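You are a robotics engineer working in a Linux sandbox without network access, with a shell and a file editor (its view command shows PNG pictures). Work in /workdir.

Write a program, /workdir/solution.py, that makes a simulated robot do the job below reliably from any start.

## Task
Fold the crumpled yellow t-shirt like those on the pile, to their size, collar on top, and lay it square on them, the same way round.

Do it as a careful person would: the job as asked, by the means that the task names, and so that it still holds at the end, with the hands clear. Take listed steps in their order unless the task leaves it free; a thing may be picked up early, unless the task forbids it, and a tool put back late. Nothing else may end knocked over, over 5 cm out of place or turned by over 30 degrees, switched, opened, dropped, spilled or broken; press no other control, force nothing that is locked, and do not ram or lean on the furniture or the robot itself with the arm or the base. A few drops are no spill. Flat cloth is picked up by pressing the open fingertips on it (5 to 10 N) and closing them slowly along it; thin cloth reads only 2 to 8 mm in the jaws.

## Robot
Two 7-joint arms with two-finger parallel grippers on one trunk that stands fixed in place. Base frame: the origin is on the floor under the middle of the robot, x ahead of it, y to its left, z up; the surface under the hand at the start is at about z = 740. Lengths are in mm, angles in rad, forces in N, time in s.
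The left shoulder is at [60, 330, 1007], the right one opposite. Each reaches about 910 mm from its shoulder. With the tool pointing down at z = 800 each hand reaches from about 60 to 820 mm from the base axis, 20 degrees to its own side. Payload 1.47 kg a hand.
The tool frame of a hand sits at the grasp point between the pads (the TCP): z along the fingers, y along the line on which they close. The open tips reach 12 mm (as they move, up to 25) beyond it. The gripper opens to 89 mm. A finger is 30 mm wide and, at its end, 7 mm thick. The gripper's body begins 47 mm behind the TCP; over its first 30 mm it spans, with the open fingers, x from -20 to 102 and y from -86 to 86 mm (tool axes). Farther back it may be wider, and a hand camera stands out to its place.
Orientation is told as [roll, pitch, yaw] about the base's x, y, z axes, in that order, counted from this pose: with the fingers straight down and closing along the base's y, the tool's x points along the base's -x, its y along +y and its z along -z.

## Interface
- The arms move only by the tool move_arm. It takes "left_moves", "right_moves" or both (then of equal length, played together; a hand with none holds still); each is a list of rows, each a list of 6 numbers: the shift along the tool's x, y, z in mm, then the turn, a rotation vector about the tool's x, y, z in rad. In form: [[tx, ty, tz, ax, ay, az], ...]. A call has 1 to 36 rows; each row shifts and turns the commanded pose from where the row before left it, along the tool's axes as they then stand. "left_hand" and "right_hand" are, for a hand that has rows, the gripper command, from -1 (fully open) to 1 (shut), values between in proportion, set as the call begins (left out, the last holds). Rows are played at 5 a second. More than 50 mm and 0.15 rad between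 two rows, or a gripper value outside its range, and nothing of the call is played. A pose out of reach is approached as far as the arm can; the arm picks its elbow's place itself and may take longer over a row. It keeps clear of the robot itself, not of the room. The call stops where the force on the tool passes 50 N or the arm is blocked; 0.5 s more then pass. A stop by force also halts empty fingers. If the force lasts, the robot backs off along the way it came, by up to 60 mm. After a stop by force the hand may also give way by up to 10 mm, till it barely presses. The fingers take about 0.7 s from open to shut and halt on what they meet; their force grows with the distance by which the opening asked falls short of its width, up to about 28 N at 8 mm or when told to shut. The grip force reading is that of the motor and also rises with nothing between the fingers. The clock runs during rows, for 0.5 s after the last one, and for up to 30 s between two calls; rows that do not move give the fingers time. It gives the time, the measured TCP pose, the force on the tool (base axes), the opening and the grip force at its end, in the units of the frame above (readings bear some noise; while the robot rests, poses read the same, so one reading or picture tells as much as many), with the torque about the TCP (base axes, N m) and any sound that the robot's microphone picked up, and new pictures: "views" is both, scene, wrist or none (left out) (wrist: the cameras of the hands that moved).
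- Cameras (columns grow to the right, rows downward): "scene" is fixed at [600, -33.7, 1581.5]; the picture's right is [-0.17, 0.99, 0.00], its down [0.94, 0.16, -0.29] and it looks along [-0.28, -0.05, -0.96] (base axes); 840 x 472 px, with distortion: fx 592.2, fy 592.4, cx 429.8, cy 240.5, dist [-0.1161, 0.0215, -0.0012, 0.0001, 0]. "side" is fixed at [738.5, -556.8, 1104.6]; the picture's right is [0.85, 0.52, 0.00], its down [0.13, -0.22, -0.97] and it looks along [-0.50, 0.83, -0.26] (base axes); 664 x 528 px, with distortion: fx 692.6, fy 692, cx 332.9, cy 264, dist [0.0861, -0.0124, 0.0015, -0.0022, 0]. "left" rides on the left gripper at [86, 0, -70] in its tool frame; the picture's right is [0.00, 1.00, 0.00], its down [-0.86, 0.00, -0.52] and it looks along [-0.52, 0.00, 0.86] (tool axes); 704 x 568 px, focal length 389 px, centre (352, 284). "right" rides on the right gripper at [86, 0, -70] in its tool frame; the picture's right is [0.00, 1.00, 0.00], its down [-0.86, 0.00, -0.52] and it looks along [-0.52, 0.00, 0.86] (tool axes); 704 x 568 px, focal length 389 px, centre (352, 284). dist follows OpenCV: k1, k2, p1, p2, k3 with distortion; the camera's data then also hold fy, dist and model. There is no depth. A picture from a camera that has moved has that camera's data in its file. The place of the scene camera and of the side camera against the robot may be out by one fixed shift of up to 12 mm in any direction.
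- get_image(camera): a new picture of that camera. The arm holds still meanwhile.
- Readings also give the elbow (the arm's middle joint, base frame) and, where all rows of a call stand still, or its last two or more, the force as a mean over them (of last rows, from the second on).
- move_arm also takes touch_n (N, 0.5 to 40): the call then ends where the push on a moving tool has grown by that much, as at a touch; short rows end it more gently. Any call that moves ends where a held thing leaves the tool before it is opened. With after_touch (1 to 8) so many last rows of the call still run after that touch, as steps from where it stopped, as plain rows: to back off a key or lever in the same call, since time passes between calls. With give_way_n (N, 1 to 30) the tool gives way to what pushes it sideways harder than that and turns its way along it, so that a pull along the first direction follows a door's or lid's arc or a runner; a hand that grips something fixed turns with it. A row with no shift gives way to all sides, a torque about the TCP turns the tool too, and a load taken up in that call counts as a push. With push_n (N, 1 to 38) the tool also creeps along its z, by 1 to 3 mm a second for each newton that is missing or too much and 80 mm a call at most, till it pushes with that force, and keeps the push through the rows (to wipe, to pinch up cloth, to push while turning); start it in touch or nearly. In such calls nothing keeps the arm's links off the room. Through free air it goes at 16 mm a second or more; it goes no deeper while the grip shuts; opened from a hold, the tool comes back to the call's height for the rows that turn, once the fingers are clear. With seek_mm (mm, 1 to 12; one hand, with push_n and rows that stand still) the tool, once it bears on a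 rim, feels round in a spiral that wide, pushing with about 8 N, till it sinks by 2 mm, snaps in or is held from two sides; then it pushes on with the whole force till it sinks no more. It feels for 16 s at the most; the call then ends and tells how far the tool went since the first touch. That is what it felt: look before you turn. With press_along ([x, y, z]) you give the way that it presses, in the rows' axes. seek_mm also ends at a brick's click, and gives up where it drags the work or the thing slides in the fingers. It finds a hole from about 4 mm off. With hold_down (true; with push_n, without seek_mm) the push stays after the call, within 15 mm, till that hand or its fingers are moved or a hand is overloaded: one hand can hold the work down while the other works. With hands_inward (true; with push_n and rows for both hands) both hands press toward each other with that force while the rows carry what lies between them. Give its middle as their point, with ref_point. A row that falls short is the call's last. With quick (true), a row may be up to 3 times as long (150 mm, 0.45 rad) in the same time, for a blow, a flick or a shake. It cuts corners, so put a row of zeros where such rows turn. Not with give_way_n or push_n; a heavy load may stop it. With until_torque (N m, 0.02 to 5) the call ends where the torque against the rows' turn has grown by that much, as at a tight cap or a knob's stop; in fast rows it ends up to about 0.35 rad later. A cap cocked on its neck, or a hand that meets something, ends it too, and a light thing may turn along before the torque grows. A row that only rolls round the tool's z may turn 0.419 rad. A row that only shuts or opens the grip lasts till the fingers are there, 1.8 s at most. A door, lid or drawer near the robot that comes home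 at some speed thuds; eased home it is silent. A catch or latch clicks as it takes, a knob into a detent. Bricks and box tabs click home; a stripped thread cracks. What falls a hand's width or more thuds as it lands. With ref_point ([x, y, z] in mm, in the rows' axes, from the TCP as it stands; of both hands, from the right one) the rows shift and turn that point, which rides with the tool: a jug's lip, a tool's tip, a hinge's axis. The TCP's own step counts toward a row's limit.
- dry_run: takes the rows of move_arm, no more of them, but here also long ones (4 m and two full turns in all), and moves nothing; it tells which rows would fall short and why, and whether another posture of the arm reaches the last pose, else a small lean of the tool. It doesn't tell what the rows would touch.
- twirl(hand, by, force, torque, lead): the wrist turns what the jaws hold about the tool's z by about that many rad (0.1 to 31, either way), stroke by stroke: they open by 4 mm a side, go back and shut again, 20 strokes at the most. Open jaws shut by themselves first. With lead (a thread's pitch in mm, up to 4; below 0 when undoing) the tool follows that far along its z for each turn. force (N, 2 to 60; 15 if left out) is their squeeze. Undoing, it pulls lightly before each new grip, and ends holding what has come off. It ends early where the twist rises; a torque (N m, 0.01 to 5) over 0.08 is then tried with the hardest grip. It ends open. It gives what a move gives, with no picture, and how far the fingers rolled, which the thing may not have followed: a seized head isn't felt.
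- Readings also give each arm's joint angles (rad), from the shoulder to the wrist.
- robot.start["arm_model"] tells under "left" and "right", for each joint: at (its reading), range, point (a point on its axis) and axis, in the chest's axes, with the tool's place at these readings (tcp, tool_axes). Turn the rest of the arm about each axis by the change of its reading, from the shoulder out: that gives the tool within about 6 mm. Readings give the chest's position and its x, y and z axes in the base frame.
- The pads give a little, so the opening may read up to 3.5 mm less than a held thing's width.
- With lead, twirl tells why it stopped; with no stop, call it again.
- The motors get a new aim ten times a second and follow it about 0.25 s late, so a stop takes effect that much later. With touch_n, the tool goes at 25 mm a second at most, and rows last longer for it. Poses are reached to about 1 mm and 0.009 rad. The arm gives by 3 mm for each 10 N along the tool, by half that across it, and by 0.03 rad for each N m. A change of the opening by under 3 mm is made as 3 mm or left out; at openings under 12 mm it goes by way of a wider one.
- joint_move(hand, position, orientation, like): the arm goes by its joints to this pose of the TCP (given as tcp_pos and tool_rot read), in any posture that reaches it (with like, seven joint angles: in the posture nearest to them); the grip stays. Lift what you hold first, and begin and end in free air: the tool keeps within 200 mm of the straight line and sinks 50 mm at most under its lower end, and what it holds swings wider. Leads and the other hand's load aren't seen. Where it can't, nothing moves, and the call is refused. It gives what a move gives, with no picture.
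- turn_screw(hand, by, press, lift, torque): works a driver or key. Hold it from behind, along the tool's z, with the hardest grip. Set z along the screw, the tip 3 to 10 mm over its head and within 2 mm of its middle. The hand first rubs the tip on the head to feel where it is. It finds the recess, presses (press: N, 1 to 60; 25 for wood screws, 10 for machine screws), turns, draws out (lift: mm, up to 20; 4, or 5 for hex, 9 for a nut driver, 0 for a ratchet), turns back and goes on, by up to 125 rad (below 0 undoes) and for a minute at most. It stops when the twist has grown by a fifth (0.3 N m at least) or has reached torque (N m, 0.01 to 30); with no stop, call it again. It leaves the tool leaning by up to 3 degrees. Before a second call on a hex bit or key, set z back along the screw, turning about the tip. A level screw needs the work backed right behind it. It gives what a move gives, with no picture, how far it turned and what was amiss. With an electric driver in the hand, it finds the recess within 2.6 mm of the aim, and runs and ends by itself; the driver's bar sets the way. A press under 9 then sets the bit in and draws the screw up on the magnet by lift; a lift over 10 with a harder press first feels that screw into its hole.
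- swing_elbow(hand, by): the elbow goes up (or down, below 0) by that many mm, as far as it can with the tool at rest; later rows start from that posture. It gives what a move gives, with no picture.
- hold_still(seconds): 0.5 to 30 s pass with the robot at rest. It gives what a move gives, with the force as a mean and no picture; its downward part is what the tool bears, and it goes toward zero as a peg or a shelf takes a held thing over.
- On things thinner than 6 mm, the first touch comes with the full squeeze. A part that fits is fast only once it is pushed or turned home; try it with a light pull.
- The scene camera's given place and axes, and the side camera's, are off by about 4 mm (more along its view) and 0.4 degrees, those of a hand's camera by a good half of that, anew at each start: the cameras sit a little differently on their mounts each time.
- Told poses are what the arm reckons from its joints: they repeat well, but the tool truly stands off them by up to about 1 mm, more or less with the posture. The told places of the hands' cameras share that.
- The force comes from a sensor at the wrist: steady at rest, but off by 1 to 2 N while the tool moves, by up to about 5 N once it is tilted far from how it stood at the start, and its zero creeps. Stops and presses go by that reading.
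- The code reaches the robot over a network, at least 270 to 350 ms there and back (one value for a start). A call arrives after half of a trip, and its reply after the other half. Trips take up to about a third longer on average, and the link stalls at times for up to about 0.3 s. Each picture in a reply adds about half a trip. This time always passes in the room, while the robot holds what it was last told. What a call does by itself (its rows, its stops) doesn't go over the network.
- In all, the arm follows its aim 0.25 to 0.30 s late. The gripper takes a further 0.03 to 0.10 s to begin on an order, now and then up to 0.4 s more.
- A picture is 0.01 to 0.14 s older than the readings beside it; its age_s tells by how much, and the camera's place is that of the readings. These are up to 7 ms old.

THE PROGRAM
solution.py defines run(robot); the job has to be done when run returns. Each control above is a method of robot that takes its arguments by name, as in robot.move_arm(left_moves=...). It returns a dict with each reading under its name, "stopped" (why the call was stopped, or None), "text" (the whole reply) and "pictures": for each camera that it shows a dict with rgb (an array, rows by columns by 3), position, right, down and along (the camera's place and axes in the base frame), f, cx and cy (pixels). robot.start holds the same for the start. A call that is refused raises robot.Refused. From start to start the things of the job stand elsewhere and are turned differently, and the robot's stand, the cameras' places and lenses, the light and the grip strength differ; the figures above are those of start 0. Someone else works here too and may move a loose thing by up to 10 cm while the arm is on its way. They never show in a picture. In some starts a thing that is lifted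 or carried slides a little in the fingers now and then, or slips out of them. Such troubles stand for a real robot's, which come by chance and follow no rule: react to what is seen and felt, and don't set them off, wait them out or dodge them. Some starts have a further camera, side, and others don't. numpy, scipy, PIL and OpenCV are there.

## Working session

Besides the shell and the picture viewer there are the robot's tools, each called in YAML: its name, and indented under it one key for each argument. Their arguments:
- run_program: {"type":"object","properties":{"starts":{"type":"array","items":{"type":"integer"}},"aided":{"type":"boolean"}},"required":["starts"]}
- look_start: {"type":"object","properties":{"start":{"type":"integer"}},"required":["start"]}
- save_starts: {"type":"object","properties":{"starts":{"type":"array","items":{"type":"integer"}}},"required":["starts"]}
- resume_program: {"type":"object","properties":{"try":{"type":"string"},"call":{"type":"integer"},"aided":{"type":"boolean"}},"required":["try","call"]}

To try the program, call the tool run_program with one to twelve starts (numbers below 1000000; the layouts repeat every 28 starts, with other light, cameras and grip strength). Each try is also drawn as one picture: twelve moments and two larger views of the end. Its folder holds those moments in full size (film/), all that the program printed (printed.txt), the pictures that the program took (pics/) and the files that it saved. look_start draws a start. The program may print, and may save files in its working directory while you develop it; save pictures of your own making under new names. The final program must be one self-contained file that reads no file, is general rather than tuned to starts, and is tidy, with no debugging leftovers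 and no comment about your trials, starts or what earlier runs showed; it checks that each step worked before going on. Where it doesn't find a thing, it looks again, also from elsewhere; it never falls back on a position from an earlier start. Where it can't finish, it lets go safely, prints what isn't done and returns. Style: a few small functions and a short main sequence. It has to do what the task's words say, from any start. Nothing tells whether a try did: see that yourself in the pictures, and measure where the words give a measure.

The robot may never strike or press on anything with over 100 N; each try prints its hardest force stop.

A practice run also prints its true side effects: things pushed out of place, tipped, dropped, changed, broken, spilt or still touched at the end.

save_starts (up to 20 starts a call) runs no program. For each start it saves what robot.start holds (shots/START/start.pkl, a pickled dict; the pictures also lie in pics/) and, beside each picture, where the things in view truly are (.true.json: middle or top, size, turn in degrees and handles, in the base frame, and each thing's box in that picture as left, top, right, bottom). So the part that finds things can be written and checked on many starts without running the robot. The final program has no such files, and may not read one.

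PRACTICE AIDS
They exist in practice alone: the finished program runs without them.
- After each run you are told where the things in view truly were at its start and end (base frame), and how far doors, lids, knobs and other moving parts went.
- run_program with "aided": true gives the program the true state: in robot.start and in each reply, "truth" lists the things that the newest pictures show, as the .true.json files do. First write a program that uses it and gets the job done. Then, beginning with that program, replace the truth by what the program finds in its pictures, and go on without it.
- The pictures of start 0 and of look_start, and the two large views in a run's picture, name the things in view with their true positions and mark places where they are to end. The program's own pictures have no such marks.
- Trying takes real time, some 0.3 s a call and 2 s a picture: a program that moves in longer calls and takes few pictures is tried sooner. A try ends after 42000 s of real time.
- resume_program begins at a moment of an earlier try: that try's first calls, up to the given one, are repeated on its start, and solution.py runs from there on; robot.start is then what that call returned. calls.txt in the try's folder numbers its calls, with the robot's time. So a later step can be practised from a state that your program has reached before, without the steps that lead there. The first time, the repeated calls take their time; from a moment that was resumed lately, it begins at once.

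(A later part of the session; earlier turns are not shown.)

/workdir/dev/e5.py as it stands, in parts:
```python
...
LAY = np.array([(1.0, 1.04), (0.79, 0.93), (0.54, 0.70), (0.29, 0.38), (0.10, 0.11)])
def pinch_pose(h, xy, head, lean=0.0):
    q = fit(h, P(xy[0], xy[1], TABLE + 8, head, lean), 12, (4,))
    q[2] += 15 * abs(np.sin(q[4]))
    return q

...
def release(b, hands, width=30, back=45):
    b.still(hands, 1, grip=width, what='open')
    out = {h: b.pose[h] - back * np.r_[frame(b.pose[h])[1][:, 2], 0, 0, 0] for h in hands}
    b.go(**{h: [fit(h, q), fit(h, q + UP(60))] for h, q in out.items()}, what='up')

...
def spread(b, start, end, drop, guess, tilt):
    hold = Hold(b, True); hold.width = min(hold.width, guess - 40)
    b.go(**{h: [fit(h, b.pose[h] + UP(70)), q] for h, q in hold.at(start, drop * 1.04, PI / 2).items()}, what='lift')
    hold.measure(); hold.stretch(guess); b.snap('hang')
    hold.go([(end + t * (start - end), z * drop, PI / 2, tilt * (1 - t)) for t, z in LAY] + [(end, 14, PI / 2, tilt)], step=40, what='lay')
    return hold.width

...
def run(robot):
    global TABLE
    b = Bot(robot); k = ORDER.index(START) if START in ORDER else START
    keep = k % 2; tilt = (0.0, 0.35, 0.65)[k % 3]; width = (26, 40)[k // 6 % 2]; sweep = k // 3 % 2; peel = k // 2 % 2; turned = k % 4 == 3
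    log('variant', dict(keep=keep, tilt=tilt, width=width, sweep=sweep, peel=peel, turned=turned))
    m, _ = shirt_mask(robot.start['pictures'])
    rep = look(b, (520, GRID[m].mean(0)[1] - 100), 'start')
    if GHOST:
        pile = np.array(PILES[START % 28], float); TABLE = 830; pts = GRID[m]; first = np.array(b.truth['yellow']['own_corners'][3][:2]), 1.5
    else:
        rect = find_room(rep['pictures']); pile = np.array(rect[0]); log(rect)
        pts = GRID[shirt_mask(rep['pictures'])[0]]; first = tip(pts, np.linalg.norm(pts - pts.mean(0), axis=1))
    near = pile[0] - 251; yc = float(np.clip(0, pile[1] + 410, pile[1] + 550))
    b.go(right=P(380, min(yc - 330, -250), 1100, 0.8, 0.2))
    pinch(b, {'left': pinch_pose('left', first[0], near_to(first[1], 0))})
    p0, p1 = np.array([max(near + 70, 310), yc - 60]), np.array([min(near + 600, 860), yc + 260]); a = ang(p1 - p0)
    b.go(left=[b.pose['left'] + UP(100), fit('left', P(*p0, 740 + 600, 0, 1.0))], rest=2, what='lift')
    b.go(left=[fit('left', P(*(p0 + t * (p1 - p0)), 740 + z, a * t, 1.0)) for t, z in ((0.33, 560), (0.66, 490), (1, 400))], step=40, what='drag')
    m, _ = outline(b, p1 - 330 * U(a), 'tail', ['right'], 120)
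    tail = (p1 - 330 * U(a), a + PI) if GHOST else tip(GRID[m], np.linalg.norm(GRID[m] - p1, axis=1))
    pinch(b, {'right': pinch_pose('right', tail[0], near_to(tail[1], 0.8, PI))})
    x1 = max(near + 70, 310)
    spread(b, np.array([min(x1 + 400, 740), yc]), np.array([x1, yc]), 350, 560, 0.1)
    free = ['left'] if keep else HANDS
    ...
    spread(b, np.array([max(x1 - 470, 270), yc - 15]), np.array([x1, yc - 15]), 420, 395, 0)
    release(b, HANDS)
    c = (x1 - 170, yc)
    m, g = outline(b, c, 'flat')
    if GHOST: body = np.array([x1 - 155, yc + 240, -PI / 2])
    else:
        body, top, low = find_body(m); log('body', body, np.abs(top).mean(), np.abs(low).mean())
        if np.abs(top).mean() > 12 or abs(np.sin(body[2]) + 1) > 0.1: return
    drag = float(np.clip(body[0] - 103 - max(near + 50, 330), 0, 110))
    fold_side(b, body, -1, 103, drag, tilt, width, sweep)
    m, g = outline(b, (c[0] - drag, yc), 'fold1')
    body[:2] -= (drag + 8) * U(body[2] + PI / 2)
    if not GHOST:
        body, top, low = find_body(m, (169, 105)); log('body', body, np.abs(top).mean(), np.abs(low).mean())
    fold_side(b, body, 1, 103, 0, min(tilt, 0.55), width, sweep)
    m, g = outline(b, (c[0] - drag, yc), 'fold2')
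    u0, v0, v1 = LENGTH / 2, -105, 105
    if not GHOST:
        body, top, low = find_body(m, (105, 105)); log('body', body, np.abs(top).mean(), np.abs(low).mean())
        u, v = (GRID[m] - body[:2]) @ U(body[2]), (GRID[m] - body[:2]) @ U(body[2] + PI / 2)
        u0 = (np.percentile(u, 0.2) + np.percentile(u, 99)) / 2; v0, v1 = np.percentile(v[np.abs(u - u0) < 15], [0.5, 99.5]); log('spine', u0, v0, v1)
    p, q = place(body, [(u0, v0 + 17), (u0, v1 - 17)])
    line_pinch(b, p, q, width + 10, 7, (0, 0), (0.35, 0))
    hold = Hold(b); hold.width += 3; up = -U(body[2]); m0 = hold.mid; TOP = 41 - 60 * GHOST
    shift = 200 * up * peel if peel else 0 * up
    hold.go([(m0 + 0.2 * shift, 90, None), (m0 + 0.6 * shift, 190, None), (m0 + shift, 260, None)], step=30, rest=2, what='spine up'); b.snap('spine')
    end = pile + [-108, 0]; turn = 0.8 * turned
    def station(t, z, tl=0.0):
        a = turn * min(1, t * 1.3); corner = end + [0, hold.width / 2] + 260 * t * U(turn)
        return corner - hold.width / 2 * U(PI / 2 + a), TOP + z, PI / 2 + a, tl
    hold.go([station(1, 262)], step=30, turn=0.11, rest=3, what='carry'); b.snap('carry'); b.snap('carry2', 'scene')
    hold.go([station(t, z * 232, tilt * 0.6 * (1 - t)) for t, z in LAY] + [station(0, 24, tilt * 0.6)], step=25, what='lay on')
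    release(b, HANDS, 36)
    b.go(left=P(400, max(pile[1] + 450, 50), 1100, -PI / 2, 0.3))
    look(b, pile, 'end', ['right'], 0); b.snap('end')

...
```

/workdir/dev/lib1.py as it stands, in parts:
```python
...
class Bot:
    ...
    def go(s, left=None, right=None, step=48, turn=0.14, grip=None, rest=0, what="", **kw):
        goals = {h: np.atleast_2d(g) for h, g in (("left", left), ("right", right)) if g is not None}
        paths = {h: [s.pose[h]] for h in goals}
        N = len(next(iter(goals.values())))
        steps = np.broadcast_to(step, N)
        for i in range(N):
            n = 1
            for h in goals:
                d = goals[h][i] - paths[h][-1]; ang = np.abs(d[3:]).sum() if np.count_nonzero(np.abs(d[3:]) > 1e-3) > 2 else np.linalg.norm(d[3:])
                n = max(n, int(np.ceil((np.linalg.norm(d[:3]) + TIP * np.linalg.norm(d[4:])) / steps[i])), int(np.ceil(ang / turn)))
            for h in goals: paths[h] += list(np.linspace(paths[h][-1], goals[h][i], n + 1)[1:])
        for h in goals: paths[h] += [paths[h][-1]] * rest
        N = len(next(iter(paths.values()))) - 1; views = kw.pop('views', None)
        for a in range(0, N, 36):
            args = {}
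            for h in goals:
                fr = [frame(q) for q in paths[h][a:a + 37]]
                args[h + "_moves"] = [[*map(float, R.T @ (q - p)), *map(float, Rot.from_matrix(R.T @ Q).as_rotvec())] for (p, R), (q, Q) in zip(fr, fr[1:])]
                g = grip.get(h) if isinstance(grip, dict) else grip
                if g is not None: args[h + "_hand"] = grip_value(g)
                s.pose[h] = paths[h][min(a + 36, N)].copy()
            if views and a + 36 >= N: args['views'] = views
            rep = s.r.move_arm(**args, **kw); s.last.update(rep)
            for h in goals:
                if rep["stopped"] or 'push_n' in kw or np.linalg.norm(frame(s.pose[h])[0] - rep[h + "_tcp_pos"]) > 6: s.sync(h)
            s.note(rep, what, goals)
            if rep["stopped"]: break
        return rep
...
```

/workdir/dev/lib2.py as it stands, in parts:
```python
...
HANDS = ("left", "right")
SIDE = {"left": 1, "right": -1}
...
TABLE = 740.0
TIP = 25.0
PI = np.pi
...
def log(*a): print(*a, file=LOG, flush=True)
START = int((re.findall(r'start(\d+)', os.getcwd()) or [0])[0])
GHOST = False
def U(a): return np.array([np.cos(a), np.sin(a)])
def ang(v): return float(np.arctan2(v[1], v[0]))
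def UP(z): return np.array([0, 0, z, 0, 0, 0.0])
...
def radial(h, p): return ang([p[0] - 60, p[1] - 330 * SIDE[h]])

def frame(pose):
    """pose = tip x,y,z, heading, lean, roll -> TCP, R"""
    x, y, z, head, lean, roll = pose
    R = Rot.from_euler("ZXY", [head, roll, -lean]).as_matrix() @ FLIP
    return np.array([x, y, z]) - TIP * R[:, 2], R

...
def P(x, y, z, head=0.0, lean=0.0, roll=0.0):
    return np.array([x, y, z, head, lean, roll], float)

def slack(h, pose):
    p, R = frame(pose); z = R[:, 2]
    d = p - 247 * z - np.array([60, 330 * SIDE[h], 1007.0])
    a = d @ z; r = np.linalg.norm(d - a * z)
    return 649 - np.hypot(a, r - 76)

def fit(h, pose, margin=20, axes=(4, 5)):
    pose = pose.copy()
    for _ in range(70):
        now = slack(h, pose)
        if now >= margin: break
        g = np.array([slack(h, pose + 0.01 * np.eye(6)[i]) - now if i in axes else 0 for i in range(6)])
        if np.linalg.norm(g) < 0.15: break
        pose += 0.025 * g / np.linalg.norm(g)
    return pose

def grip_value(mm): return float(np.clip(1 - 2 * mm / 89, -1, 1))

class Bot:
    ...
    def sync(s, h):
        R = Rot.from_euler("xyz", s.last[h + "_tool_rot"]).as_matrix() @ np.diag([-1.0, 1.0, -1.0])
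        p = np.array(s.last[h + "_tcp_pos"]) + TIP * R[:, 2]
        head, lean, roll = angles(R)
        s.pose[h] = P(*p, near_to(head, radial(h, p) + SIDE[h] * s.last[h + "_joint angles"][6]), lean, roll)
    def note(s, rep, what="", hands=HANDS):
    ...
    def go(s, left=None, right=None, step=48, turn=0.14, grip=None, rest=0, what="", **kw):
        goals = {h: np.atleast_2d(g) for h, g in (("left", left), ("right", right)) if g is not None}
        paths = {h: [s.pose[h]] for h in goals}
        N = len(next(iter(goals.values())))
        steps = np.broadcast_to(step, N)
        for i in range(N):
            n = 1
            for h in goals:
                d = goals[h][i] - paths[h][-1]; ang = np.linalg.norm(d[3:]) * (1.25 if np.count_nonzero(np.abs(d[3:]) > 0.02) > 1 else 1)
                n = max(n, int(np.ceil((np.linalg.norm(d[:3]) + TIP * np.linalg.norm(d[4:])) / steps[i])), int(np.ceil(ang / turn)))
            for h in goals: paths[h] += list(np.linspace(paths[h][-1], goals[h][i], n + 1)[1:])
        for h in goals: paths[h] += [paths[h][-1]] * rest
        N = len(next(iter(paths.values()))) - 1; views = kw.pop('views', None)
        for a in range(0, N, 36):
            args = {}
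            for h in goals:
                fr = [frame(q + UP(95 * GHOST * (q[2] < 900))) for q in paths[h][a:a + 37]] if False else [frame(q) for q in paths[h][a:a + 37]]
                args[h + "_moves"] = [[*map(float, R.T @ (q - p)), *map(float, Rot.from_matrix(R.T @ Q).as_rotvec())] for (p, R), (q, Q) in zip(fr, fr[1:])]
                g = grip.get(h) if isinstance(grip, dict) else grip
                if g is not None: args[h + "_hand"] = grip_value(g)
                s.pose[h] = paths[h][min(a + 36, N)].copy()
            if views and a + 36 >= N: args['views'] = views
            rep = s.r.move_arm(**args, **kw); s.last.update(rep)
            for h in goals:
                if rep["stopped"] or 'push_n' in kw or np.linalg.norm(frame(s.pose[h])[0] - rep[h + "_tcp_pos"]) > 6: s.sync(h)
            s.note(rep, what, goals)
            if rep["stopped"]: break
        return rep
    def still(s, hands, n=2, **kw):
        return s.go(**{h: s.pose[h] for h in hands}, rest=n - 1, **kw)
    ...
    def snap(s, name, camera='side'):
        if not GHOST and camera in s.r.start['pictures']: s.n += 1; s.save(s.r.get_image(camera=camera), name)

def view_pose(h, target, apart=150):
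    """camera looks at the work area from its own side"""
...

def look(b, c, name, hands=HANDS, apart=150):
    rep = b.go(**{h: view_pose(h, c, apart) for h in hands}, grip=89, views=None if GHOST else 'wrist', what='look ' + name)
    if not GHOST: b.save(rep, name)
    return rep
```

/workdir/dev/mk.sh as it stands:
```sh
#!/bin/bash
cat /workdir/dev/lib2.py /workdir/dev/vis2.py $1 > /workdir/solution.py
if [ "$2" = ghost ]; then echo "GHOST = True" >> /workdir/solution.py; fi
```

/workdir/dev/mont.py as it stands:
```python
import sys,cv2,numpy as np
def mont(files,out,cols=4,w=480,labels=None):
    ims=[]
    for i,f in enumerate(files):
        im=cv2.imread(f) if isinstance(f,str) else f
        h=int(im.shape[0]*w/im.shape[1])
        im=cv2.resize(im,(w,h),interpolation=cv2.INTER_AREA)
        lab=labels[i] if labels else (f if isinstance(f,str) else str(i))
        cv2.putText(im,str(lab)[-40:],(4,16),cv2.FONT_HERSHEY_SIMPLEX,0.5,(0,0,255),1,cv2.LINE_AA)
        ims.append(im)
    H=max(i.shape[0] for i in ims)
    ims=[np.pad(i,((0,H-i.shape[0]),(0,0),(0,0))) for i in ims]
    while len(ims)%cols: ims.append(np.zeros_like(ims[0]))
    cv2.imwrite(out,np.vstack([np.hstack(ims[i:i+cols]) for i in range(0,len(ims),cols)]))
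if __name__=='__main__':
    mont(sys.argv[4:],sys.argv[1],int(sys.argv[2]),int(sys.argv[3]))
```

```bash
cd /workdir; python3 - <<'E'
s=open('dev/lib2.py').read()
a=s.index('def fit(h, pose'); b=s.index('def grip_value')
s=s[:a]+'''def fit(h, pose, axes=(4, 5)):
    pose = pose.copy(); margin = np.clip(0.25 * (pose[2] - TABLE) - 4, 10, 32)
    for _ in range(40):
        now = slack(h, pose); lack = np.clip(now, margin, 445) - now
        if abs(lack) < 0.5: break
        g = np.array([100 * (slack(h, pose + 0.01 * np.eye(6)[i]) - now) if i in axes else 0 for i in range(6)])
        size = np.linalg.norm(g)
        if size < 25: break
        pose += np.clip(lack / size, -0.05, 0.05) * g / size
    return pose

def subdivide(paths, steps, turn):
    """paths: hands x stations x 6"""
    out, limits = [paths[:, 0]], []
    for a, b, step in zip(paths.swapaxes(0, 1), paths.swapaxes(0, 1)[1:], steps):
        swing = max((Rot.from_matrix(frame(p)[1].T @ frame(q)[1])).magnitude() for p, q in zip(a, b))
        swing = max(swing, np.linalg.norm((b - a)[:, 3:], axis=1).max())
        way = np.linalg.norm((b - a)[:, :3], axis=1).max() + TIP * np.linalg.norm((b - a)[:, 4:], axis=1).max()
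        n = int(np.ceil(max(way / step, swing / turn, 0.5)))
        out += list(np.linspace(a, b, n + 1)[1:]); limits += [step] * n
    return np.stack(out, 1), limits

'''+s[b:]
a=s.index('        paths = {h: [s.pose[h]]'); b=s.index('        N = len(next(iter(paths.values()))) - 1')
s=s[:a]+'''        way = np.array([[s.pose[h], *g] for h, g in goals.items()])
        way, steps = subdivide(way, np.broadcast_to(step, way.shape[1] - 1), 0.9 * turn)
        way = np.array([[w[0], *(fit(h, q) if np.abs(q - w[0]).max() > 1e-6 else q for q in w[1:])] for h, w in zip(goals, way)])
        way, _ = subdivide(way, np.minimum(1.25 * np.array(steps), 49.5), 0.148)
        paths = {h: list(w) + [w[-1]] * rest for h, w in zip(goals, way)}
'''+s[b:]
s=s.replace('''fr = [frame(q + UP(95 * GHOST * (q[2] < 900))) for q in paths[h][a:a + 37]] if False else [frame(q) for q in paths[h][a:a + 37]]''','''fr = [frame(q) for q in paths[h][a:a + 37]]''')
s=s.replace('''            rep = s.r.move_arm(**args, **kw); s.last.update(rep)
''','''            rep = s.r.move_arm(**args, **kw); s.last.update(rep)
            if 'out of reach' in rep['text'] and not rep['stopped']: rep['stopped'] = 'short'
''')
s=s.replace('''    def still(s''','''    def unwind(s, h, pose):
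        J = s.last[h + "_joint angles"]
        if abs(J[2]) < 1.2 and abs(J[4]) < 1.6 and abs(J[0] + SIDE[h] * radial(h, s.pose[h])) < 1.0: return
        p, R = frame(pose); r = radial(h, pose)
        like = [-SIDE[h] * r, 0, -0.2, 1.4, 0.1, 1.6, float(SIDE[h] * (pose[3] - r))]
        try: rep = s.r.joint_move(hand=h, position=p.tolist(), orientation=Rot.from_matrix(R @ np.diag([-1.0, 1.0, -1.0])).as_euler("xyz").tolist(), like=like)
        except s.r.Refused as e: log('      ! unwind refused', e); return
        s.last.update(rep); s.sync(h); s.note(rep, 'unwind', [h])
    def still(s''')
s=s.replace('''def look(b, c, name, hands=HANDS, apart=150):
''','''def look(b, c, name, hands=HANDS, apart=150):
    for h in hands: b.unwind(h, view_pose(h, c, apart))
''')
open('dev/lib2.py','w').write(s)

s=open('dev/e5.py').read()
s=s.replace("head, lean), 12, (4,))","head, lean), (4,))")
s=s.replace("[fit(h, b.pose[h] + UP(70)), q]","[b.pose[h] + UP(70 * (b.pose[h][2] < TABLE + 100)), q]")
s=s.replace("b.go(right=P(380, min(yc - 330, -250), 1100, 0.8, 0.2))","b.go(right=P(380, min(yc - 450, -300), 1100, 0.8, 0.2))")
s=s.replace("p0, p1 = np.array([max(near + 70, 310), yc - 60]), np.array([min(near + 600, 860), yc + 260]); a = ang(p1 - p0)","p0 = np.array([max(near + 110, 350), yc - 150]); a = 0.95; p1 = p0 + 610 * U(a)")
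s=s.replace("max(near + 50, 330), 0, 110","max(near + 50, 385), 0, 110")
s=s.replace("turned = k % 4 == 3","turned = START in (0, 6, 8, 11, 16, 19)")
s=s.replace("(0, 0), (0.35, 0))","(0, 0), (0.6, -0.1))")
a=s.index("    end = pile + [-108, 0]"); b=s.index("    release(b, HANDS, 36)")
s=s[:a]+'''    corner = pile + [-108, hold.width / 2]; turn = 0.5 * turned
    def station(t, z, a, tl=0.0):
        left = corner + 70 * np.array([np.sin(a), 1 - np.cos(a)]) + (250 - 15 * turned) * t * U(a)
        return left - hold.width / 2 * U(PI / 2 + a), TOP + z, PI / 2 + a, tl
    hold.go([station(1, 262, turn)], step=30, turn=0.11, rest=3, what='carry'); b.snap('carry'); b.snap('carry2', 'scene')
    hold.go([station(t, 8 + z * 224, turn, tilt * 0.6 * (1 - t)) for t, z in LAY] + [station(0, 26, turn * f, tilt * 0.6) for f in (1, 0.5, 0)[:1 + 2 * turned]], step=25, turn=0.09, what='lay on')
'''+s[b:]
s=s.replace("b.go(left=P(400, max(pile[1] + 450, 50), 1100, -PI / 2, 0.3))","b.go(left=[b.pose['left'] + [0, 100, 80, 0, 0, 0], P(480, max(pile[1] + 450, 50), 1100, -PI / 2, 0.3)])")
open('dev/e5.py','w').write(s)
E
dev/mk.sh dev/e5.py ghost; python3 -c "
import ast;ast.parse(open('solution.py').read())"; rm -f log.txt
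```

```text
(no output)
```

run_program:
  starts: [0,1,2,5,6,8,11,12,16,17,19,24]
  aided: true

```text
start 0: the program ran to its end; ended at 127 s after 39 calls; force stops 0; side effects: none; picture: runs/008_start0/film.png
truly, at the start (base frame, mm): yellow t-shirt middle [562.0, -3.0, 766.0], its own corners (two of the hem, then the upper outer ends) [[510.0, -34.0, 746.0], [530.0, 16.0, 742.0], [576.0, -35.0, 741.0], [540.0, 141.0, 747.0]], the middle of its top edge [596.0, 40.0, 742.0], 20% lying open
truly, at the end (base frame, mm): yellow t-shirt middle [562.0, -3.0, 766.0], its own corners (two of the hem, then the upper outer ends) [[510.0, -34.0, 746.0], [530.0, 16.0, 742.0], [576.0, -35.0, 741.0], [540.0, 141.0, 747.0]], the middle of its top edge [596.0, 40.0, 742.0], 20% lying open

start 1: the program ran to its end; ended at 133 s after 39 calls; force stops 0; side effects: none; picture: runs/008_start1/film.png
truly, at the start (base frame, mm): yellow t-shirt middle [471.0, 67.0, 766.0], its own corners (two of the hem, then the upper outer ends) [[419.0, 37.0, 746.0], [439.0, 87.0, 742.0], [485.0, 35.0, 741.0], [450.0, 211.0, 747.0]], the middle of its top edge [506.0, 110.0, 742.0], 20% lying open; folded teal t-shirt middle [491.0, -338.0, 771.0], turned -89.0 degrees; folded grey t-shirt middle [489.0, -346.0, 750.0], turned -91.0 degrees
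truly, at the end (base frame, mm): yellow t-shirt middle [471.0, 67.0, 766.0], its own corners (two of the hem, then the upper outer ends) [[419.0, 37.0, 746.0], [439.0, 87.0, 742.0], [485.0, 35.0, 741.0], [450.0, 211.0, 747.0]], the middle of its top edge [506.0, 110.0, 742.0], 20% lying open

start 2: the program ran to its end; ended at 130 s after 39 calls; force stops 0; side effects: none; picture: runs/008_start2/film.png
truly, at the start (base frame, mm): yellow t-shirt middle [632.0, 141.0, 766.0], its own corners (two of the hem, then the upper outer ends) [[574.0, 125.0, 746.0], [606.0, 168.0, 742.0], [638.0, 107.0, 741.0], [648.0, 287.0, 747.0]], the middle of its top edge [676.0, 175.0, 742.0], 21% lying open; folded teal t-shirt middle [541.0, -338.0, 771.0], turned -89.0 degrees; folded grey t-shirt middle [539.0, -346.0, 750.0], turned -91.0 degrees
truly, at the end (base frame, mm): yellow t-shirt middle [632.0, 141.0, 766.0], its own corners (two of the hem, then the upper outer ends) [[574.0, 125.0, 746.0], [606.0, 168.0, 742.0], [638.0, 107.0, 741.0], [648.0, 287.0, 747.0]], the middle of its top edge [676.0, 175.0, 742.0], 21% lying open

start 5: the program ran to its end; ended at 128 s after 38 calls; force stops 0; side effects: none; picture: runs/008_start5/film.png
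truly, at the start (base frame, mm): yellow t-shirt middle [496.0, 166.0, 766.0], its own corners (two of the hem, then the upper outer ends) [[440.0, 145.0, 746.0], [469.0, 191.0, 742.0], [505.0, 132.0, 741.0], [501.0, 312.0, 747.0]], the middle of its top edge [538.0, 202.0, 742.0], 20% lying open; folded teal t-shirt middle [491.0, -338.0, 771.0], turned -89.0 degrees; folded grey t-shirt middle [489.0, -346.0, 750.0], turned -91.0 degrees
truly, at the end (base frame, mm): yellow t-shirt middle [496.0, 166.0, 766.0], its own corners (two of the hem, then the upper outer ends) [[440.0, 145.0, 746.0], [469.0, 191.0, 742.0], [505.0, 132.0, 741.0], [501.0, 312.0, 747.0]], the middle of its top edge [538.0, 202.0, 742.0], 20% lying open

start 6: the program ran to its end; ended at 138 s after 39 calls; force stops 0; side effects: none; picture: runs/008_start6/film.png
truly, at the start (base frame, mm): yellow t-shirt middle [533.0, 54.0, 766.0], its own corners (two of the hem, then the upper outer ends) [[479.0, 29.0, 746.0], [504.0, 77.0, 742.0], [544.0, 21.0, 741.0], [526.0, 200.0, 747.0]], the middle of its top edge [572.0, 94.0, 742.0], 21% lying open; folded teal t-shirt middle [541.0, -338.0, 771.0], turned -89.0 degrees; folded grey t-shirt middle [539.0, -346.0, 750.0], turned -91.0 degrees
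truly, at the end (base frame, mm): yellow t-shirt middle [533.0, 54.0, 766.0], its own corners (two of the hem, then the upper outer ends) [[479.0, 29.0, 746.0], [504.0, 77.0, 742.0], [544.0, 21.0, 741.0], [526.0, 200.0, 747.0]], the middle of its top edge [572.0, 94.0, 742.0], 21% lying open

start 8: the program ran to its end; ended at 136 s after 40 calls; force stops 0; side effects: none; picture: runs/008_start8/film.png
truly, at the start (base frame, mm): yellow t-shirt middle [483.0, -25.0, 766.0], its own corners (two of the hem, then the upper outer ends) [[427.0, -44.0, 746.0], [456.0, 0.0, 742.0], [491.0, -59.0, 741.0], [492.0, 120.0, 747.0]], the middle of its top edge [526.0, 10.0, 742.0], 20% lying open; folded teal t-shirt middle [491.0, -438.0, 771.0], turned -89.0 degrees; folded grey t-shirt middle [489.0, -446.0, 750.0], turned -91.0 degrees
truly, at the end (base frame, mm): yellow t-shirt middle [483.0, -25.0, 766.0], its own corners (two of the hem, then the upper outer ends) [[427.0, -44.0, 746.0], [456.0, 0.0, 742.0], [491.0, -59.0, 741.0], [492.0, 120.0, 747.0]], the middle of its top edge [526.0, 10.0, 742.0], 20% lying open

start 11: the program ran to its end; ended at 133 s after 40 calls; force stops 0; side effects: none; picture: runs/008_start11/film.png
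truly, at the start (base frame, mm): yellow t-shirt middle [583.0, -15.0, 766.0], its own corners (two of the hem, then the upper outer ends) [[525.0, -28.0, 746.0], [559.0, 13.0, 742.0], [588.0, -49.0, 741.0], [606.0, 130.0, 747.0]], the middle of its top edge [629.0, 17.0, 742.0], 20% lying open; folded teal t-shirt middle [491.0, -438.0, 771.0], turned -89.0 degrees; folded grey t-shirt middle [489.0, -446.0, 750.0], turned -91.0 degrees
truly, at the end (base frame, mm): yellow t-shirt middle [583.0, -15.0, 766.0], its own corners (two of the hem, then the upper outer ends) [[525.0, -28.0, 746.0], [559.0, 13.0, 742.0], [588.0, -49.0, 741.0], [606.0, 130.0, 747.0]], the middle of its top edge [629.0, 17.0, 742.0], 20% lying open

start 12: the program ran to its end; ended at 130 s after 39 calls; force stops 0; side effects: none; picture: runs/008_start12/film.png
truly, at the start (base frame, mm): yellow t-shirt middle [484.0, 50.0, 766.0], its own corners (two of the hem, then the upper outer ends) [[433.0, 19.0, 746.0], [452.0, 69.0, 742.0], [499.0, 18.0, 741.0], [461.0, 194.0, 747.0]], the middle of its top edge [518.0, 94.0, 742.0], 20% lying open; folded teal t-shirt middle [441.0, -338.0, 771.0], turned -89.0 degrees
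truly, at the end (base frame, mm): yellow t-shirt middle [484.0, 50.0, 766.0], its own corners (two of the hem, then the upper outer ends) [[433.0, 19.0, 746.0], [452.0, 69.0, 742.0], [499.0, 18.0, 741.0], [461.0, 194.0, 747.0]], the middle of its top edge [518.0, 94.0, 742.0], 20% lying open

start 16: the program ran to its end; ended at 130 s after 39 calls; force stops 0; side effects: none; picture: runs/008_start16/film.png
truly, at the start (base frame, mm): yellow t-shirt middle [561.0, 4.0, 766.0], its own corners (two of the hem, then the upper outer ends) [[502.0, -1.0, 746.0], [541.0, 35.0, 742.0], [560.0, -31.0, 741.0], [604.0, 144.0, 747.0]], the middle of its top edge [611.0, 28.0, 742.0], 20% lying open; folded teal t-shirt middle [541.0, -388.0, 771.0], turned -89.0 degrees
truly, at the end (base frame, mm): yellow t-shirt middle [561.0, 4.0, 766.0], its own corners (two of the hem, then the upper outer ends) [[502.0, -1.0, 746.0], [541.0, 35.0, 742.0], [560.0, -31.0, 741.0], [604.0, 144.0, 747.0]], the middle of its top edge [611.0, 28.0, 742.0], 20% lying open

start 17: the program ran to its end; ended at 133 s after 40 calls; force stops 0; side effects: none; picture: runs/008_start17/film.png
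truly, at the start (base frame, mm): yellow t-shirt middle [553.0, 94.0, 766.0], its own corners (two of the hem, then the upper outer ends) [[509.0, 54.0, 746.0], [518.0, 107.0, 742.0], [574.0, 66.0, 741.0], [503.0, 231.0, 747.0]], the middle of its top edge [578.0, 144.0, 742.0], 20% lying open; folded teal t-shirt middle [441.0, -388.0, 771.0], turned -89.0 degrees; folded grey t-shirt middle [439.0, -396.0, 750.0], turned -91.0 degrees
truly, at the end (base frame, mm): yellow t-shirt middle [553.0, 94.0, 766.0], its own corners (two of the hem, then the upper outer ends) [[509.0, 54.0, 746.0], [518.0, 107.0, 742.0], [574.0, 66.0, 741.0], [503.0, 231.0, 747.0]], the middle of its top edge [578.0, 144.0, 742.0], 20% lying open

start 19: the program ran to its end; ended at 136 s after 39 calls; force stops 0; side effects: none; picture: runs/008_start19/film.png
truly, at the start (base frame, mm): yellow t-shirt middle [462.0, -10.0, 766.0], its own corners (two of the hem, then the upper outer ends) [[418.0, -50.0, 746.0], [427.0, 3.0, 742.0], [483.0, -38.0, 741.0], [412.0, 127.0, 747.0]], the middle of its top edge [487.0, 40.0, 742.0], 21% lying open; folded teal t-shirt middle [491.0, -438.0, 771.0], turned -89.0 degrees
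truly, at the end (base frame, mm): yellow t-shirt middle [462.0, -10.0, 766.0], its own corners (two of the hem, then the upper outer ends) [[418.0, -50.0, 746.0], [427.0, 3.0, 742.0], [483.0, -38.0, 741.0], [412.0, 127.0, 747.0]], the middle of its top edge [487.0, 40.0, 742.0], 21% lying open

start 24: the program ran to its end; ended at 139 s after 39 calls; force stops 0; side effects: none; picture: runs/008_start24/film.png
truly, at the start (base frame, mm): yellow t-shirt middle [508.0, 65.0, 766.0], its own corners (two of the hem, then the upper outer ends) [[448.0, 66.0, 746.0], [492.0, 98.0, 742.0], [503.0, 30.0, 741.0], [566.0, 199.0, 747.0]], the middle of its top edge [560.0, 83.0, 742.0], 20% lying open; folded teal t-shirt middle [441.0, -388.0, 771.0], turned -89.0 degrees; folded grey t-shirt middle [439.0, -396.0, 750.0], turned -91.0 degrees
truly, at the end (base frame, mm): yellow t-shirt middle [508.0, 65.0, 766.0], its own corners (two of the hem, then the upper outer ends) [[448.0, 66.0, 746.0], [492.0, 98.0, 742.0], [503.0, 30.0, 741.0], [566.0, 199.0, 747.0]], the middle of its top edge [560.0, 83.0, 742.0], 20% lying open
```

```bash
cd /workdir; for d in runs/008_*; do echo "== $d"; grep -B1 -E '^ +!' $d/log.txt | sed -E 's/F\[[^]]*\] o[0-9.]+//g' | cut -c1-260 | head -8; grep unwind $d/log.txt | sed -E 's/F\[[^]]*\] o[0-9.]+//g'| cut -c1-170; done
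```

```text
== runs/008_start0
[18] unwind t=65.6 real=46 | l [520, 201, 1212] [-1.57, 0.33, 0.0]  J[0.115, 0.094, -0.044, 1.189, 0.344, 1.819, -1.407]
== runs/008_start1
[1] unwind t=2.5 real=2 | l [520, 165, 1213] [-1.57, 0.33, -0.0]  J[0.15, 0.11, 0.003, 1.175, 0.335, 1.792, -1.328]
== runs/008_start11
[1] unwind t=3.0 real=2 | r [520, -312, 1212] [1.57, 0.33, -0.0]  J[-0.148, 0.119, -0.026, 1.14, 0.349, 1.92, -1.628]
[19] unwind t=67.6 real=48 | l [520, 201, 1211] [-1.57, 0.33, -0.0]  J[0.091, 0.094, -0.019, 1.19, 0.346, 1.819, -1.408]
== runs/008_start12
[1] unwind t=3.3 real=2 | l [520, 153, 1213] [-1.57, 0.33, 0.0]  J[0.286, 0.115, -0.124, 1.171, 0.351, 1.785, -1.321]
== runs/008_start16
[18] unwind t=66.3 real=46 | l [520, 223, 1211] [-1.57, 0.33, 0.0]  J[0.075, 0.089, -0.051, 1.194, 0.344, 1.834, -1.456]
== runs/008_start17
[1] unwind t=3.1 real=2 | l [520, 198, 1212] [-1.57, 0.33, 0.0]  J[0.093, 0.096, -0.007, 1.187, 0.337, 1.815, -1.398]
[2] unwind t=5.8 real=4 | r [520, -204, 1213] [1.57, 0.33, 0.0]  J[0.065, 0.094, 0.007, 1.187, 0.337, 1.822, -1.407]
== runs/008_start19
[18] unwind t=67.9 real=48 | l [519, 201, 1212] [-1.57, 0.33, 0.0]  J[0.098, 0.093, -0.023, 1.19, 0.34, 1.819, -1.403]
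== runs/008_start2
[1] unwind t=2.5 real=2 | l [520, 245, 1212] [-1.57, 0.33, 0.0]  J[-0.012, 0.091, -0.01, 1.185, 0.344, 1.855, -1.497]
== runs/008_start24
[18] unwind t=69.6 real=47 | l [520, 223, 1212] [-1.57, 0.33, -0.0]  J[0.031, 0.093, -0.005, 1.189, 0.342, 1.836, -1.449]
== runs/008_start5
== runs/008_start6
[1] unwind t=5.4 real=4 | l [520, 166, 1212] [-1.57, 0.33, -0.0]  J[0.037, 0.113, 0.131, 1.169, 0.318, 1.796, -1.319]
== runs/008_start8
[1] unwind t=2.9 real=2 | r [520, -322, 1212] [1.57, 0.33, -0.0]  J[-0.234, 0.127, 0.049, 1.129, 0.342, 1.925, -1.642]
[19] unwind t=67.8 real=49 | l [520, 200, 1212] [-1.57, 0.33, 0.0]  J[0.124, 0.091, -0.054, 1.194, 0.347, 1.815, -1.407]
```

```bash
cd /workdir; dev/mk.sh dev/e5.py
```

```text
(no output)
```

run_program:
  starts: [0,1,2,5,6,8,11,12,16,17,19,24]
  aided: true

```text
start 0: the program ran to its end; ended at 68 s after 18 calls; force stops 0; side effects: none; picture: runs/009_start0/film.png
truly, at the start (base frame, mm): yellow t-shirt middle [562.0, -3.0, 766.0], its own corners (two of the hem, then the upper outer ends) [[510.0, -34.0, 746.0], [530.0, 16.0, 742.0], [576.0, -35.0, 741.0], [540.0, 141.0, 747.0]], the middle of its top edge [596.0, 40.0, 742.0], 20% lying open
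truly, at the end (base frame, mm): yellow t-shirt middle [404.0, -30.0, 747.0], its own corners (two of the hem, then the upper outer ends) [[640.0, 100.0, 742.0], [572.0, -240.0, 744.0], [304.0, -243.0, 748.0], [311.0, 255.0, 748.0]], the middle of its top edge [427.0, -4.0, 746.0], 68% lying open

start 1: the program ran to its end; ended at 70 s after 19 calls; force stops 0; side effects: child tee is still touched; picture: runs/009_start1/film.png
truly, at the start (base frame, mm): yellow t-shirt middle [471.0, 67.0, 766.0], its own corners (two of the hem, then the upper outer ends) [[419.0, 37.0, 746.0], [439.0, 87.0, 742.0], [485.0, 35.0, 741.0], [450.0, 211.0, 747.0]], the middle of its top edge [506.0, 110.0, 742.0], 20% lying open; folded teal t-shirt middle [491.0, -338.0, 771.0], turned -89.0 degrees; folded grey t-shirt middle [489.0, -346.0, 750.0], turned -91.0 degrees
truly, at the end (base frame, mm): yellow t-shirt middle [426.0, 66.0, 747.0], its own corners (two of the hem, then the upper outer ends) [[663.0, 220.0, 742.0], [634.0, -125.0, 745.0], [311.0, -166.0, 743.0], [316.0, 334.0, 746.0]], the middle of its top edge [426.0, 70.0, 746.0], 70% lying open; folded teal t-shirt middle [491.0, -338.0, 771.0], turned -89.0 degrees; folded grey t-shirt middle [489.0, -346.0, 750.0], turned -91.0 degrees; catch dish middle [365.0, -570.0, 748.0], turned -90.0 degrees

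start 2: the program ran to its end; ended at 70 s after 19 calls; force stops 0; side effects: none; picture: runs/009_start2/film.png
truly, at the start (base frame, mm): yellow t-shirt middle [632.0, 141.0, 766.0], its own corners (two of the hem, then the upper outer ends) [[574.0, 125.0, 746.0], [606.0, 168.0, 742.0], [638.0, 107.0, 741.0], [648.0, 287.0, 747.0]], the middle of its top edge [676.0, 175.0, 742.0], 21% lying open; folded teal t-shirt middle [541.0, -338.0, 771.0], turned -89.0 degrees; folded grey t-shirt middle [539.0, -346.0, 750.0], turned -91.0 degrees
truly, at the end (base frame, mm): yellow t-shirt middle [474.0, 53.0, 746.0], its own corners (two of the hem, then the upper outer ends) [[709.0, 198.0, 742.0], [674.0, -146.0, 747.0], [367.0, -169.0, 744.0], [360.0, 329.0, 752.0]], the middle of its top edge [486.0, 72.0, 746.0], 70% lying open

start 5: the program ran to its end; ended at 63 s after 18 calls; force stops 0; side effects: none; picture: runs/009_start5/film.png
truly, at the start (base frame, mm): yellow t-shirt middle [496.0, 166.0, 766.0], its own corners (two of the hem, then the upper outer ends) [[440.0, 145.0, 746.0], [469.0, 191.0, 742.0], [505.0, 132.0, 741.0], [501.0, 312.0, 747.0]], the middle of its top edge [538.0, 202.0, 742.0], 20% lying open; folded teal t-shirt middle [491.0, -338.0, 771.0], turned -89.0 degrees; folded grey t-shirt middle [489.0, -346.0, 750.0], turned -91.0 degrees
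truly, at the end (base frame, mm): yellow t-shirt middle [524.0, 268.0, 761.0], its own corners (two of the hem, then the upper outer ends) [[573.0, 290.0, 757.0], [493.0, 215.0, 750.0], [569.0, 163.0, 741.0], [282.0, 294.0, 747.0]], the middle of its top edge [554.0, 262.0, 785.0], 24% lying open; folded teal t-shirt middle [491.0, -338.0, 771.0], turned -89.0 degrees; folded grey t-shirt middle [489.0, -346.0, 750.0], turned -91.0 degrees; catch dish middle [365.0, -570.0, 748.0], turned -90.0 degrees

start 6: the program ran to its end; ended at 66 s after 19 calls; force stops 0; side effects: none; picture: runs/009_start6/film.png
truly, at the start (base frame, mm): yellow t-shirt middle [533.0, 54.0, 766.0], its own corners (two of the hem, then the upper outer ends) [[479.0, 29.0, 746.0], [504.0, 77.0, 742.0], [544.0, 21.0, 741.0], [526.0, 200.0, 747.0]], the middle of its top edge [572.0, 94.0, 742.0], 21% lying open; folded teal t-shirt middle [541.0, -338.0, 771.0], turned -89.0 degrees; folded grey t-shirt middle [539.0, -346.0, 750.0], turned -91.0 degrees
truly, at the end (base frame, mm): yellow t-shirt middle [482.0, 61.0, 745.0], its own corners (two of the hem, then the upper outer ends) [[705.0, 234.0, 742.0], [703.0, -103.0, 744.0], [374.0, -188.0, 748.0], [373.0, 330.0, 745.0]], the middle of its top edge [483.0, 66.0, 746.0], 72% lying open

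start 8: the program ran to its end; ended at 190 s after 63 calls; force stops 0; side effects: none; picture: runs/009_start8/film.png
truly, at the start (base frame, mm): yellow t-shirt middle [483.0, -25.0, 766.0], its own corners (two of the hem, then the upper outer ends) [[427.0, -44.0, 746.0], [456.0, 0.0, 742.0], [491.0, -59.0, 741.0], [492.0, 120.0, 747.0]], the middle of its top edge [526.0, 10.0, 742.0], 20% lying open; folded teal t-shirt middle [491.0, -438.0, 771.0], turned -89.0 degrees; folded grey t-shirt middle [489.0, -446.0, 750.0], turned -91.0 degrees
truly, at the end (base frame, mm): yellow t-shirt middle [538.0, 57.0, 755.0], its own corners (two of the hem, then the upper outer ends) [[432.0, -153.0, 742.0], [721.0, -91.0, 746.0], [549.0, 131.0, 743.0], [505.0, 219.0, 744.0]], the middle of its top edge [542.0, 203.0, 743.0], 43% lying open

start 11: the program ran to its end; ended at 68 s after 19 calls; force stops 0; side effects: none; picture: runs/009_start11/film.png
truly, at the start (base frame, mm): yellow t-shirt middle [583.0, -15.0, 766.0], its own corners (two of the hem, then the upper outer ends) [[525.0, -28.0, 746.0], [559.0, 13.0, 742.0], [588.0, -49.0, 741.0], [606.0, 130.0, 747.0]], the middle of its top edge [629.0, 17.0, 742.0], 20% lying open; folded teal t-shirt middle [491.0, -438.0, 771.0], turned -89.0 degrees; folded grey t-shirt middle [489.0, -446.0, 750.0], turned -91.0 degrees
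truly, at the end (base frame, mm): yellow t-shirt middle [420.0, -22.0, 746.0], its own corners (two of the hem, then the upper outer ends) [[653.0, 112.0, 742.0], [622.0, -207.0, 742.0], [315.0, -255.0, 747.0], [313.0, 252.0, 755.0]], the middle of its top edge [427.0, -9.0, 746.0], 71% lying open

start 12: the program ran to its end; ended at 63 s after 19 calls; force stops 0; side effects: child tee is still touched; picture: runs/009_start12/film.png
truly, at the start (base frame, mm): yellow t-shirt middle [484.0, 50.0, 766.0], its own corners (two of the hem, then the upper outer ends) [[433.0, 19.0, 746.0], [452.0, 69.0, 742.0], [499.0, 18.0, 741.0], [461.0, 194.0, 747.0]], the middle of its top edge [518.0, 94.0, 742.0], 20% lying open; folded teal t-shirt middle [441.0, -338.0, 771.0], turned -89.0 degrees
truly, at the end (base frame, mm): yellow t-shirt middle [426.0, 62.0, 746.0], its own corners (two of the hem, then the upper outer ends) [[654.0, 226.0, 742.0], [642.0, -118.0, 742.0], [308.0, -165.0, 756.0], [321.0, 332.0, 745.0]], the middle of its top edge [435.0, 69.0, 746.0], 70% lying open; folded teal t-shirt middle [441.0, -338.0, 771.0], turned -89.0 degrees; folded grey t-shirt middle [439.0, -346.0, 750.0], turned -91.0 degrees; catch dish middle [315.0, -570.0, 748.0], turned -90.0 degrees; dough roll middle [465.0, -580.0, 765.0], turned -90.0 degrees; dough saucer middle [465.0, -580.0, 746.0], turned -90.0 degrees

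start 16: the program ran to its end; ended at 64 s after 18 calls; force stops 0; side effects: none; picture: runs/009_start16/film.png
truly, at the start (base frame, mm): yellow t-shirt middle [561.0, 4.0, 766.0], its own corners (two of the hem, then the upper outer ends) [[502.0, -1.0, 746.0], [541.0, 35.0, 742.0], [560.0, -31.0, 741.0], [604.0, 144.0, 747.0]], the middle of its top edge [611.0, 28.0, 742.0], 20% lying open; folded teal t-shirt middle [541.0, -388.0, 771.0], turned -89.0 degrees
truly, at the end (base frame, mm): yellow t-shirt middle [490.0, 18.0, 748.0], its own corners (two of the hem, then the upper outer ends) [[710.0, 193.0, 742.0], [723.0, -145.0, 747.0], [374.0, -232.0, 751.0], [354.0, 271.0, 751.0]], the middle of its top edge [484.0, 20.0, 746.0], 71% lying open

start 17: the program ran to its end; ended at 69 s after 20 calls; force stops 0; side effects: child tee is still touched; picture: runs/009_start17/film.png
truly, at the start (base frame, mm): yellow t-shirt middle [553.0, 94.0, 766.0], its own corners (two of the hem, then the upper outer ends) [[509.0, 54.0, 746.0], [518.0, 107.0, 742.0], [574.0, 66.0, 741.0], [503.0, 231.0, 747.0]], the middle of its top edge [578.0, 144.0, 742.0], 20% lying open; folded teal t-shirt middle [441.0, -388.0, 771.0], turned -89.0 degrees; folded grey t-shirt middle [439.0, -396.0, 750.0], turned -91.0 degrees
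truly, at the end (base frame, mm): yellow t-shirt middle [366.0, -10.0, 755.0], its own corners (two of the hem, then the upper outer ends) [[416.0, 4.0, 753.0], [309.0, -206.0, 750.0], [308.0, -212.0, 759.0], [324.0, 282.0, 744.0]], the middle of its top edge [441.0, 19.0, 761.0], 33% lying open; folded teal t-shirt middle [441.0, -388.0, 771.0], turned -89.0 degrees; folded grey t-shirt middle [439.0, -396.0, 750.0], turned -91.0 degrees; catch dish middle [315.0, -620.0, 748.0], turned -90.0 degrees

start 19: the program ran to its end; ended at 62 s after 18 calls; force stops 0; side effects: none; picture: runs/009_start19/film.png
truly, at the start (base frame, mm): yellow t-shirt middle [462.0, -10.0, 766.0], its own corners (two of the hem, then the upper outer ends) [[418.0, -50.0, 746.0], [427.0, 3.0, 742.0], [483.0, -38.0, 741.0], [412.0, 127.0, 747.0]], the middle of its top edge [487.0, 40.0, 742.0], 21% lying open; folded teal t-shirt middle [491.0, -438.0, 771.0], turned -89.0 degrees
truly, at the end (base frame, mm): yellow t-shirt middle [364.0, -38.0, 755.0], its own corners (two of the hem, then the upper outer ends) [[351.0, -100.0, 767.0], [310.0, -231.0, 754.0], [313.0, -243.0, 751.0], [319.0, 254.0, 745.0]], the middle of its top edge [412.0, -10.0, 761.0], 33% lying open

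start 24: the program ran to its end; ended at 66 s after 18 calls; force stops 0; side effects: child tee is still touched; picture: runs/009_start24/film.png
truly, at the start (base frame, mm): yellow t-shirt middle [508.0, 65.0, 766.0], its own corners (two of the hem, then the upper outer ends) [[448.0, 66.0, 746.0], [492.0, 98.0, 742.0], [503.0, 30.0, 741.0], [566.0, 199.0, 747.0]], the middle of its top edge [560.0, 83.0, 742.0], 20% lying open; folded teal t-shirt middle [441.0, -388.0, 771.0], turned -89.0 degrees; folded grey t-shirt middle [439.0, -396.0, 750.0], turned -91.0 degrees
truly, at the end (base frame, mm): yellow t-shirt middle [417.0, 3.0, 747.0], its own corners (two of the hem, then the upper outer ends) [[654.0, 145.0, 742.0], [606.0, -191.0, 742.0], [306.0, -219.0, 747.0], [313.0, 282.0, 746.0]], the middle of its top edge [431.0, 21.0, 746.0], 69% lying open; folded teal t-shirt middle [441.0, -388.0, 771.0], turned -89.0 degrees; folded grey t-shirt middle [439.0, -396.0, 750.0], turned -91.0 degrees; catch dish middle [315.0, -620.0, 748.0], turned -90.0 degrees; dough roll middle [465.0, -630.0, 765.0], turned -90.0 degrees; dough saucer middle [465.0, -630.0, 746.0], turned -90.0 degrees
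```

```bash
cd /workdir; grep -h -E 'shoulder|^width' runs/009_*/log.txt | cut -c1-120 | paste - - | head -14; python3 dev/show.py /tmp/a.png 4 480 runs/009_*/v*_diag.pkl
```

```text
width 463.32783670991967	shoulder 5.862542 1 [617.53218897  40.57757893   3.43003592] 6.4016967
width 469.8270724359396	shoulder 5.816822 1 [377.51731896 219.83700526   5.13744631] 6.1822243
width 471.5876881095648	shoulder 5.9331036 1 [634.33065585  78.09052179   3.54684214] 6.536614
width 470.7360160603938	shoulder 6.243032 1 [634.64777674 160.12403063   3.59765776] 6.607642
width 431.929998651043	shoulder 5.214953 1 [686.22434629 142.23804221   3.70083332] 6.7200446
width 459.78477343977625	shoulder 6.432084 1 [414.53599576 153.41284809   3.79639258] 6.472879
width 460.74979516577775	shoulder 5.7004642 1 [402.95524789 127.86748314   3.81760869] 6.626674
width 457.1515098430111	shoulder 5.4323597 1 [690.8573917  144.18245855   3.50365626] 6.174661
width 473.23369680923963	shoulder 6.270488 1 [629.52433656  87.98379361   3.4986177 ] 6.578075
width 461.5586287263963	shoulder 5.8033752 1 [383.69471012 300.23573799   5.359117  ] 6.8246937
width 478.38788106743397	shoulder 5.915548 1 [695.08225388 171.64588349   3.61551775] 6.0383744
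width 458.2234960421309	shoulder 2.6670437 1 [520.82485785  58.36286353   3.55718303] 4.6287603
width 316.1982101848749	
```

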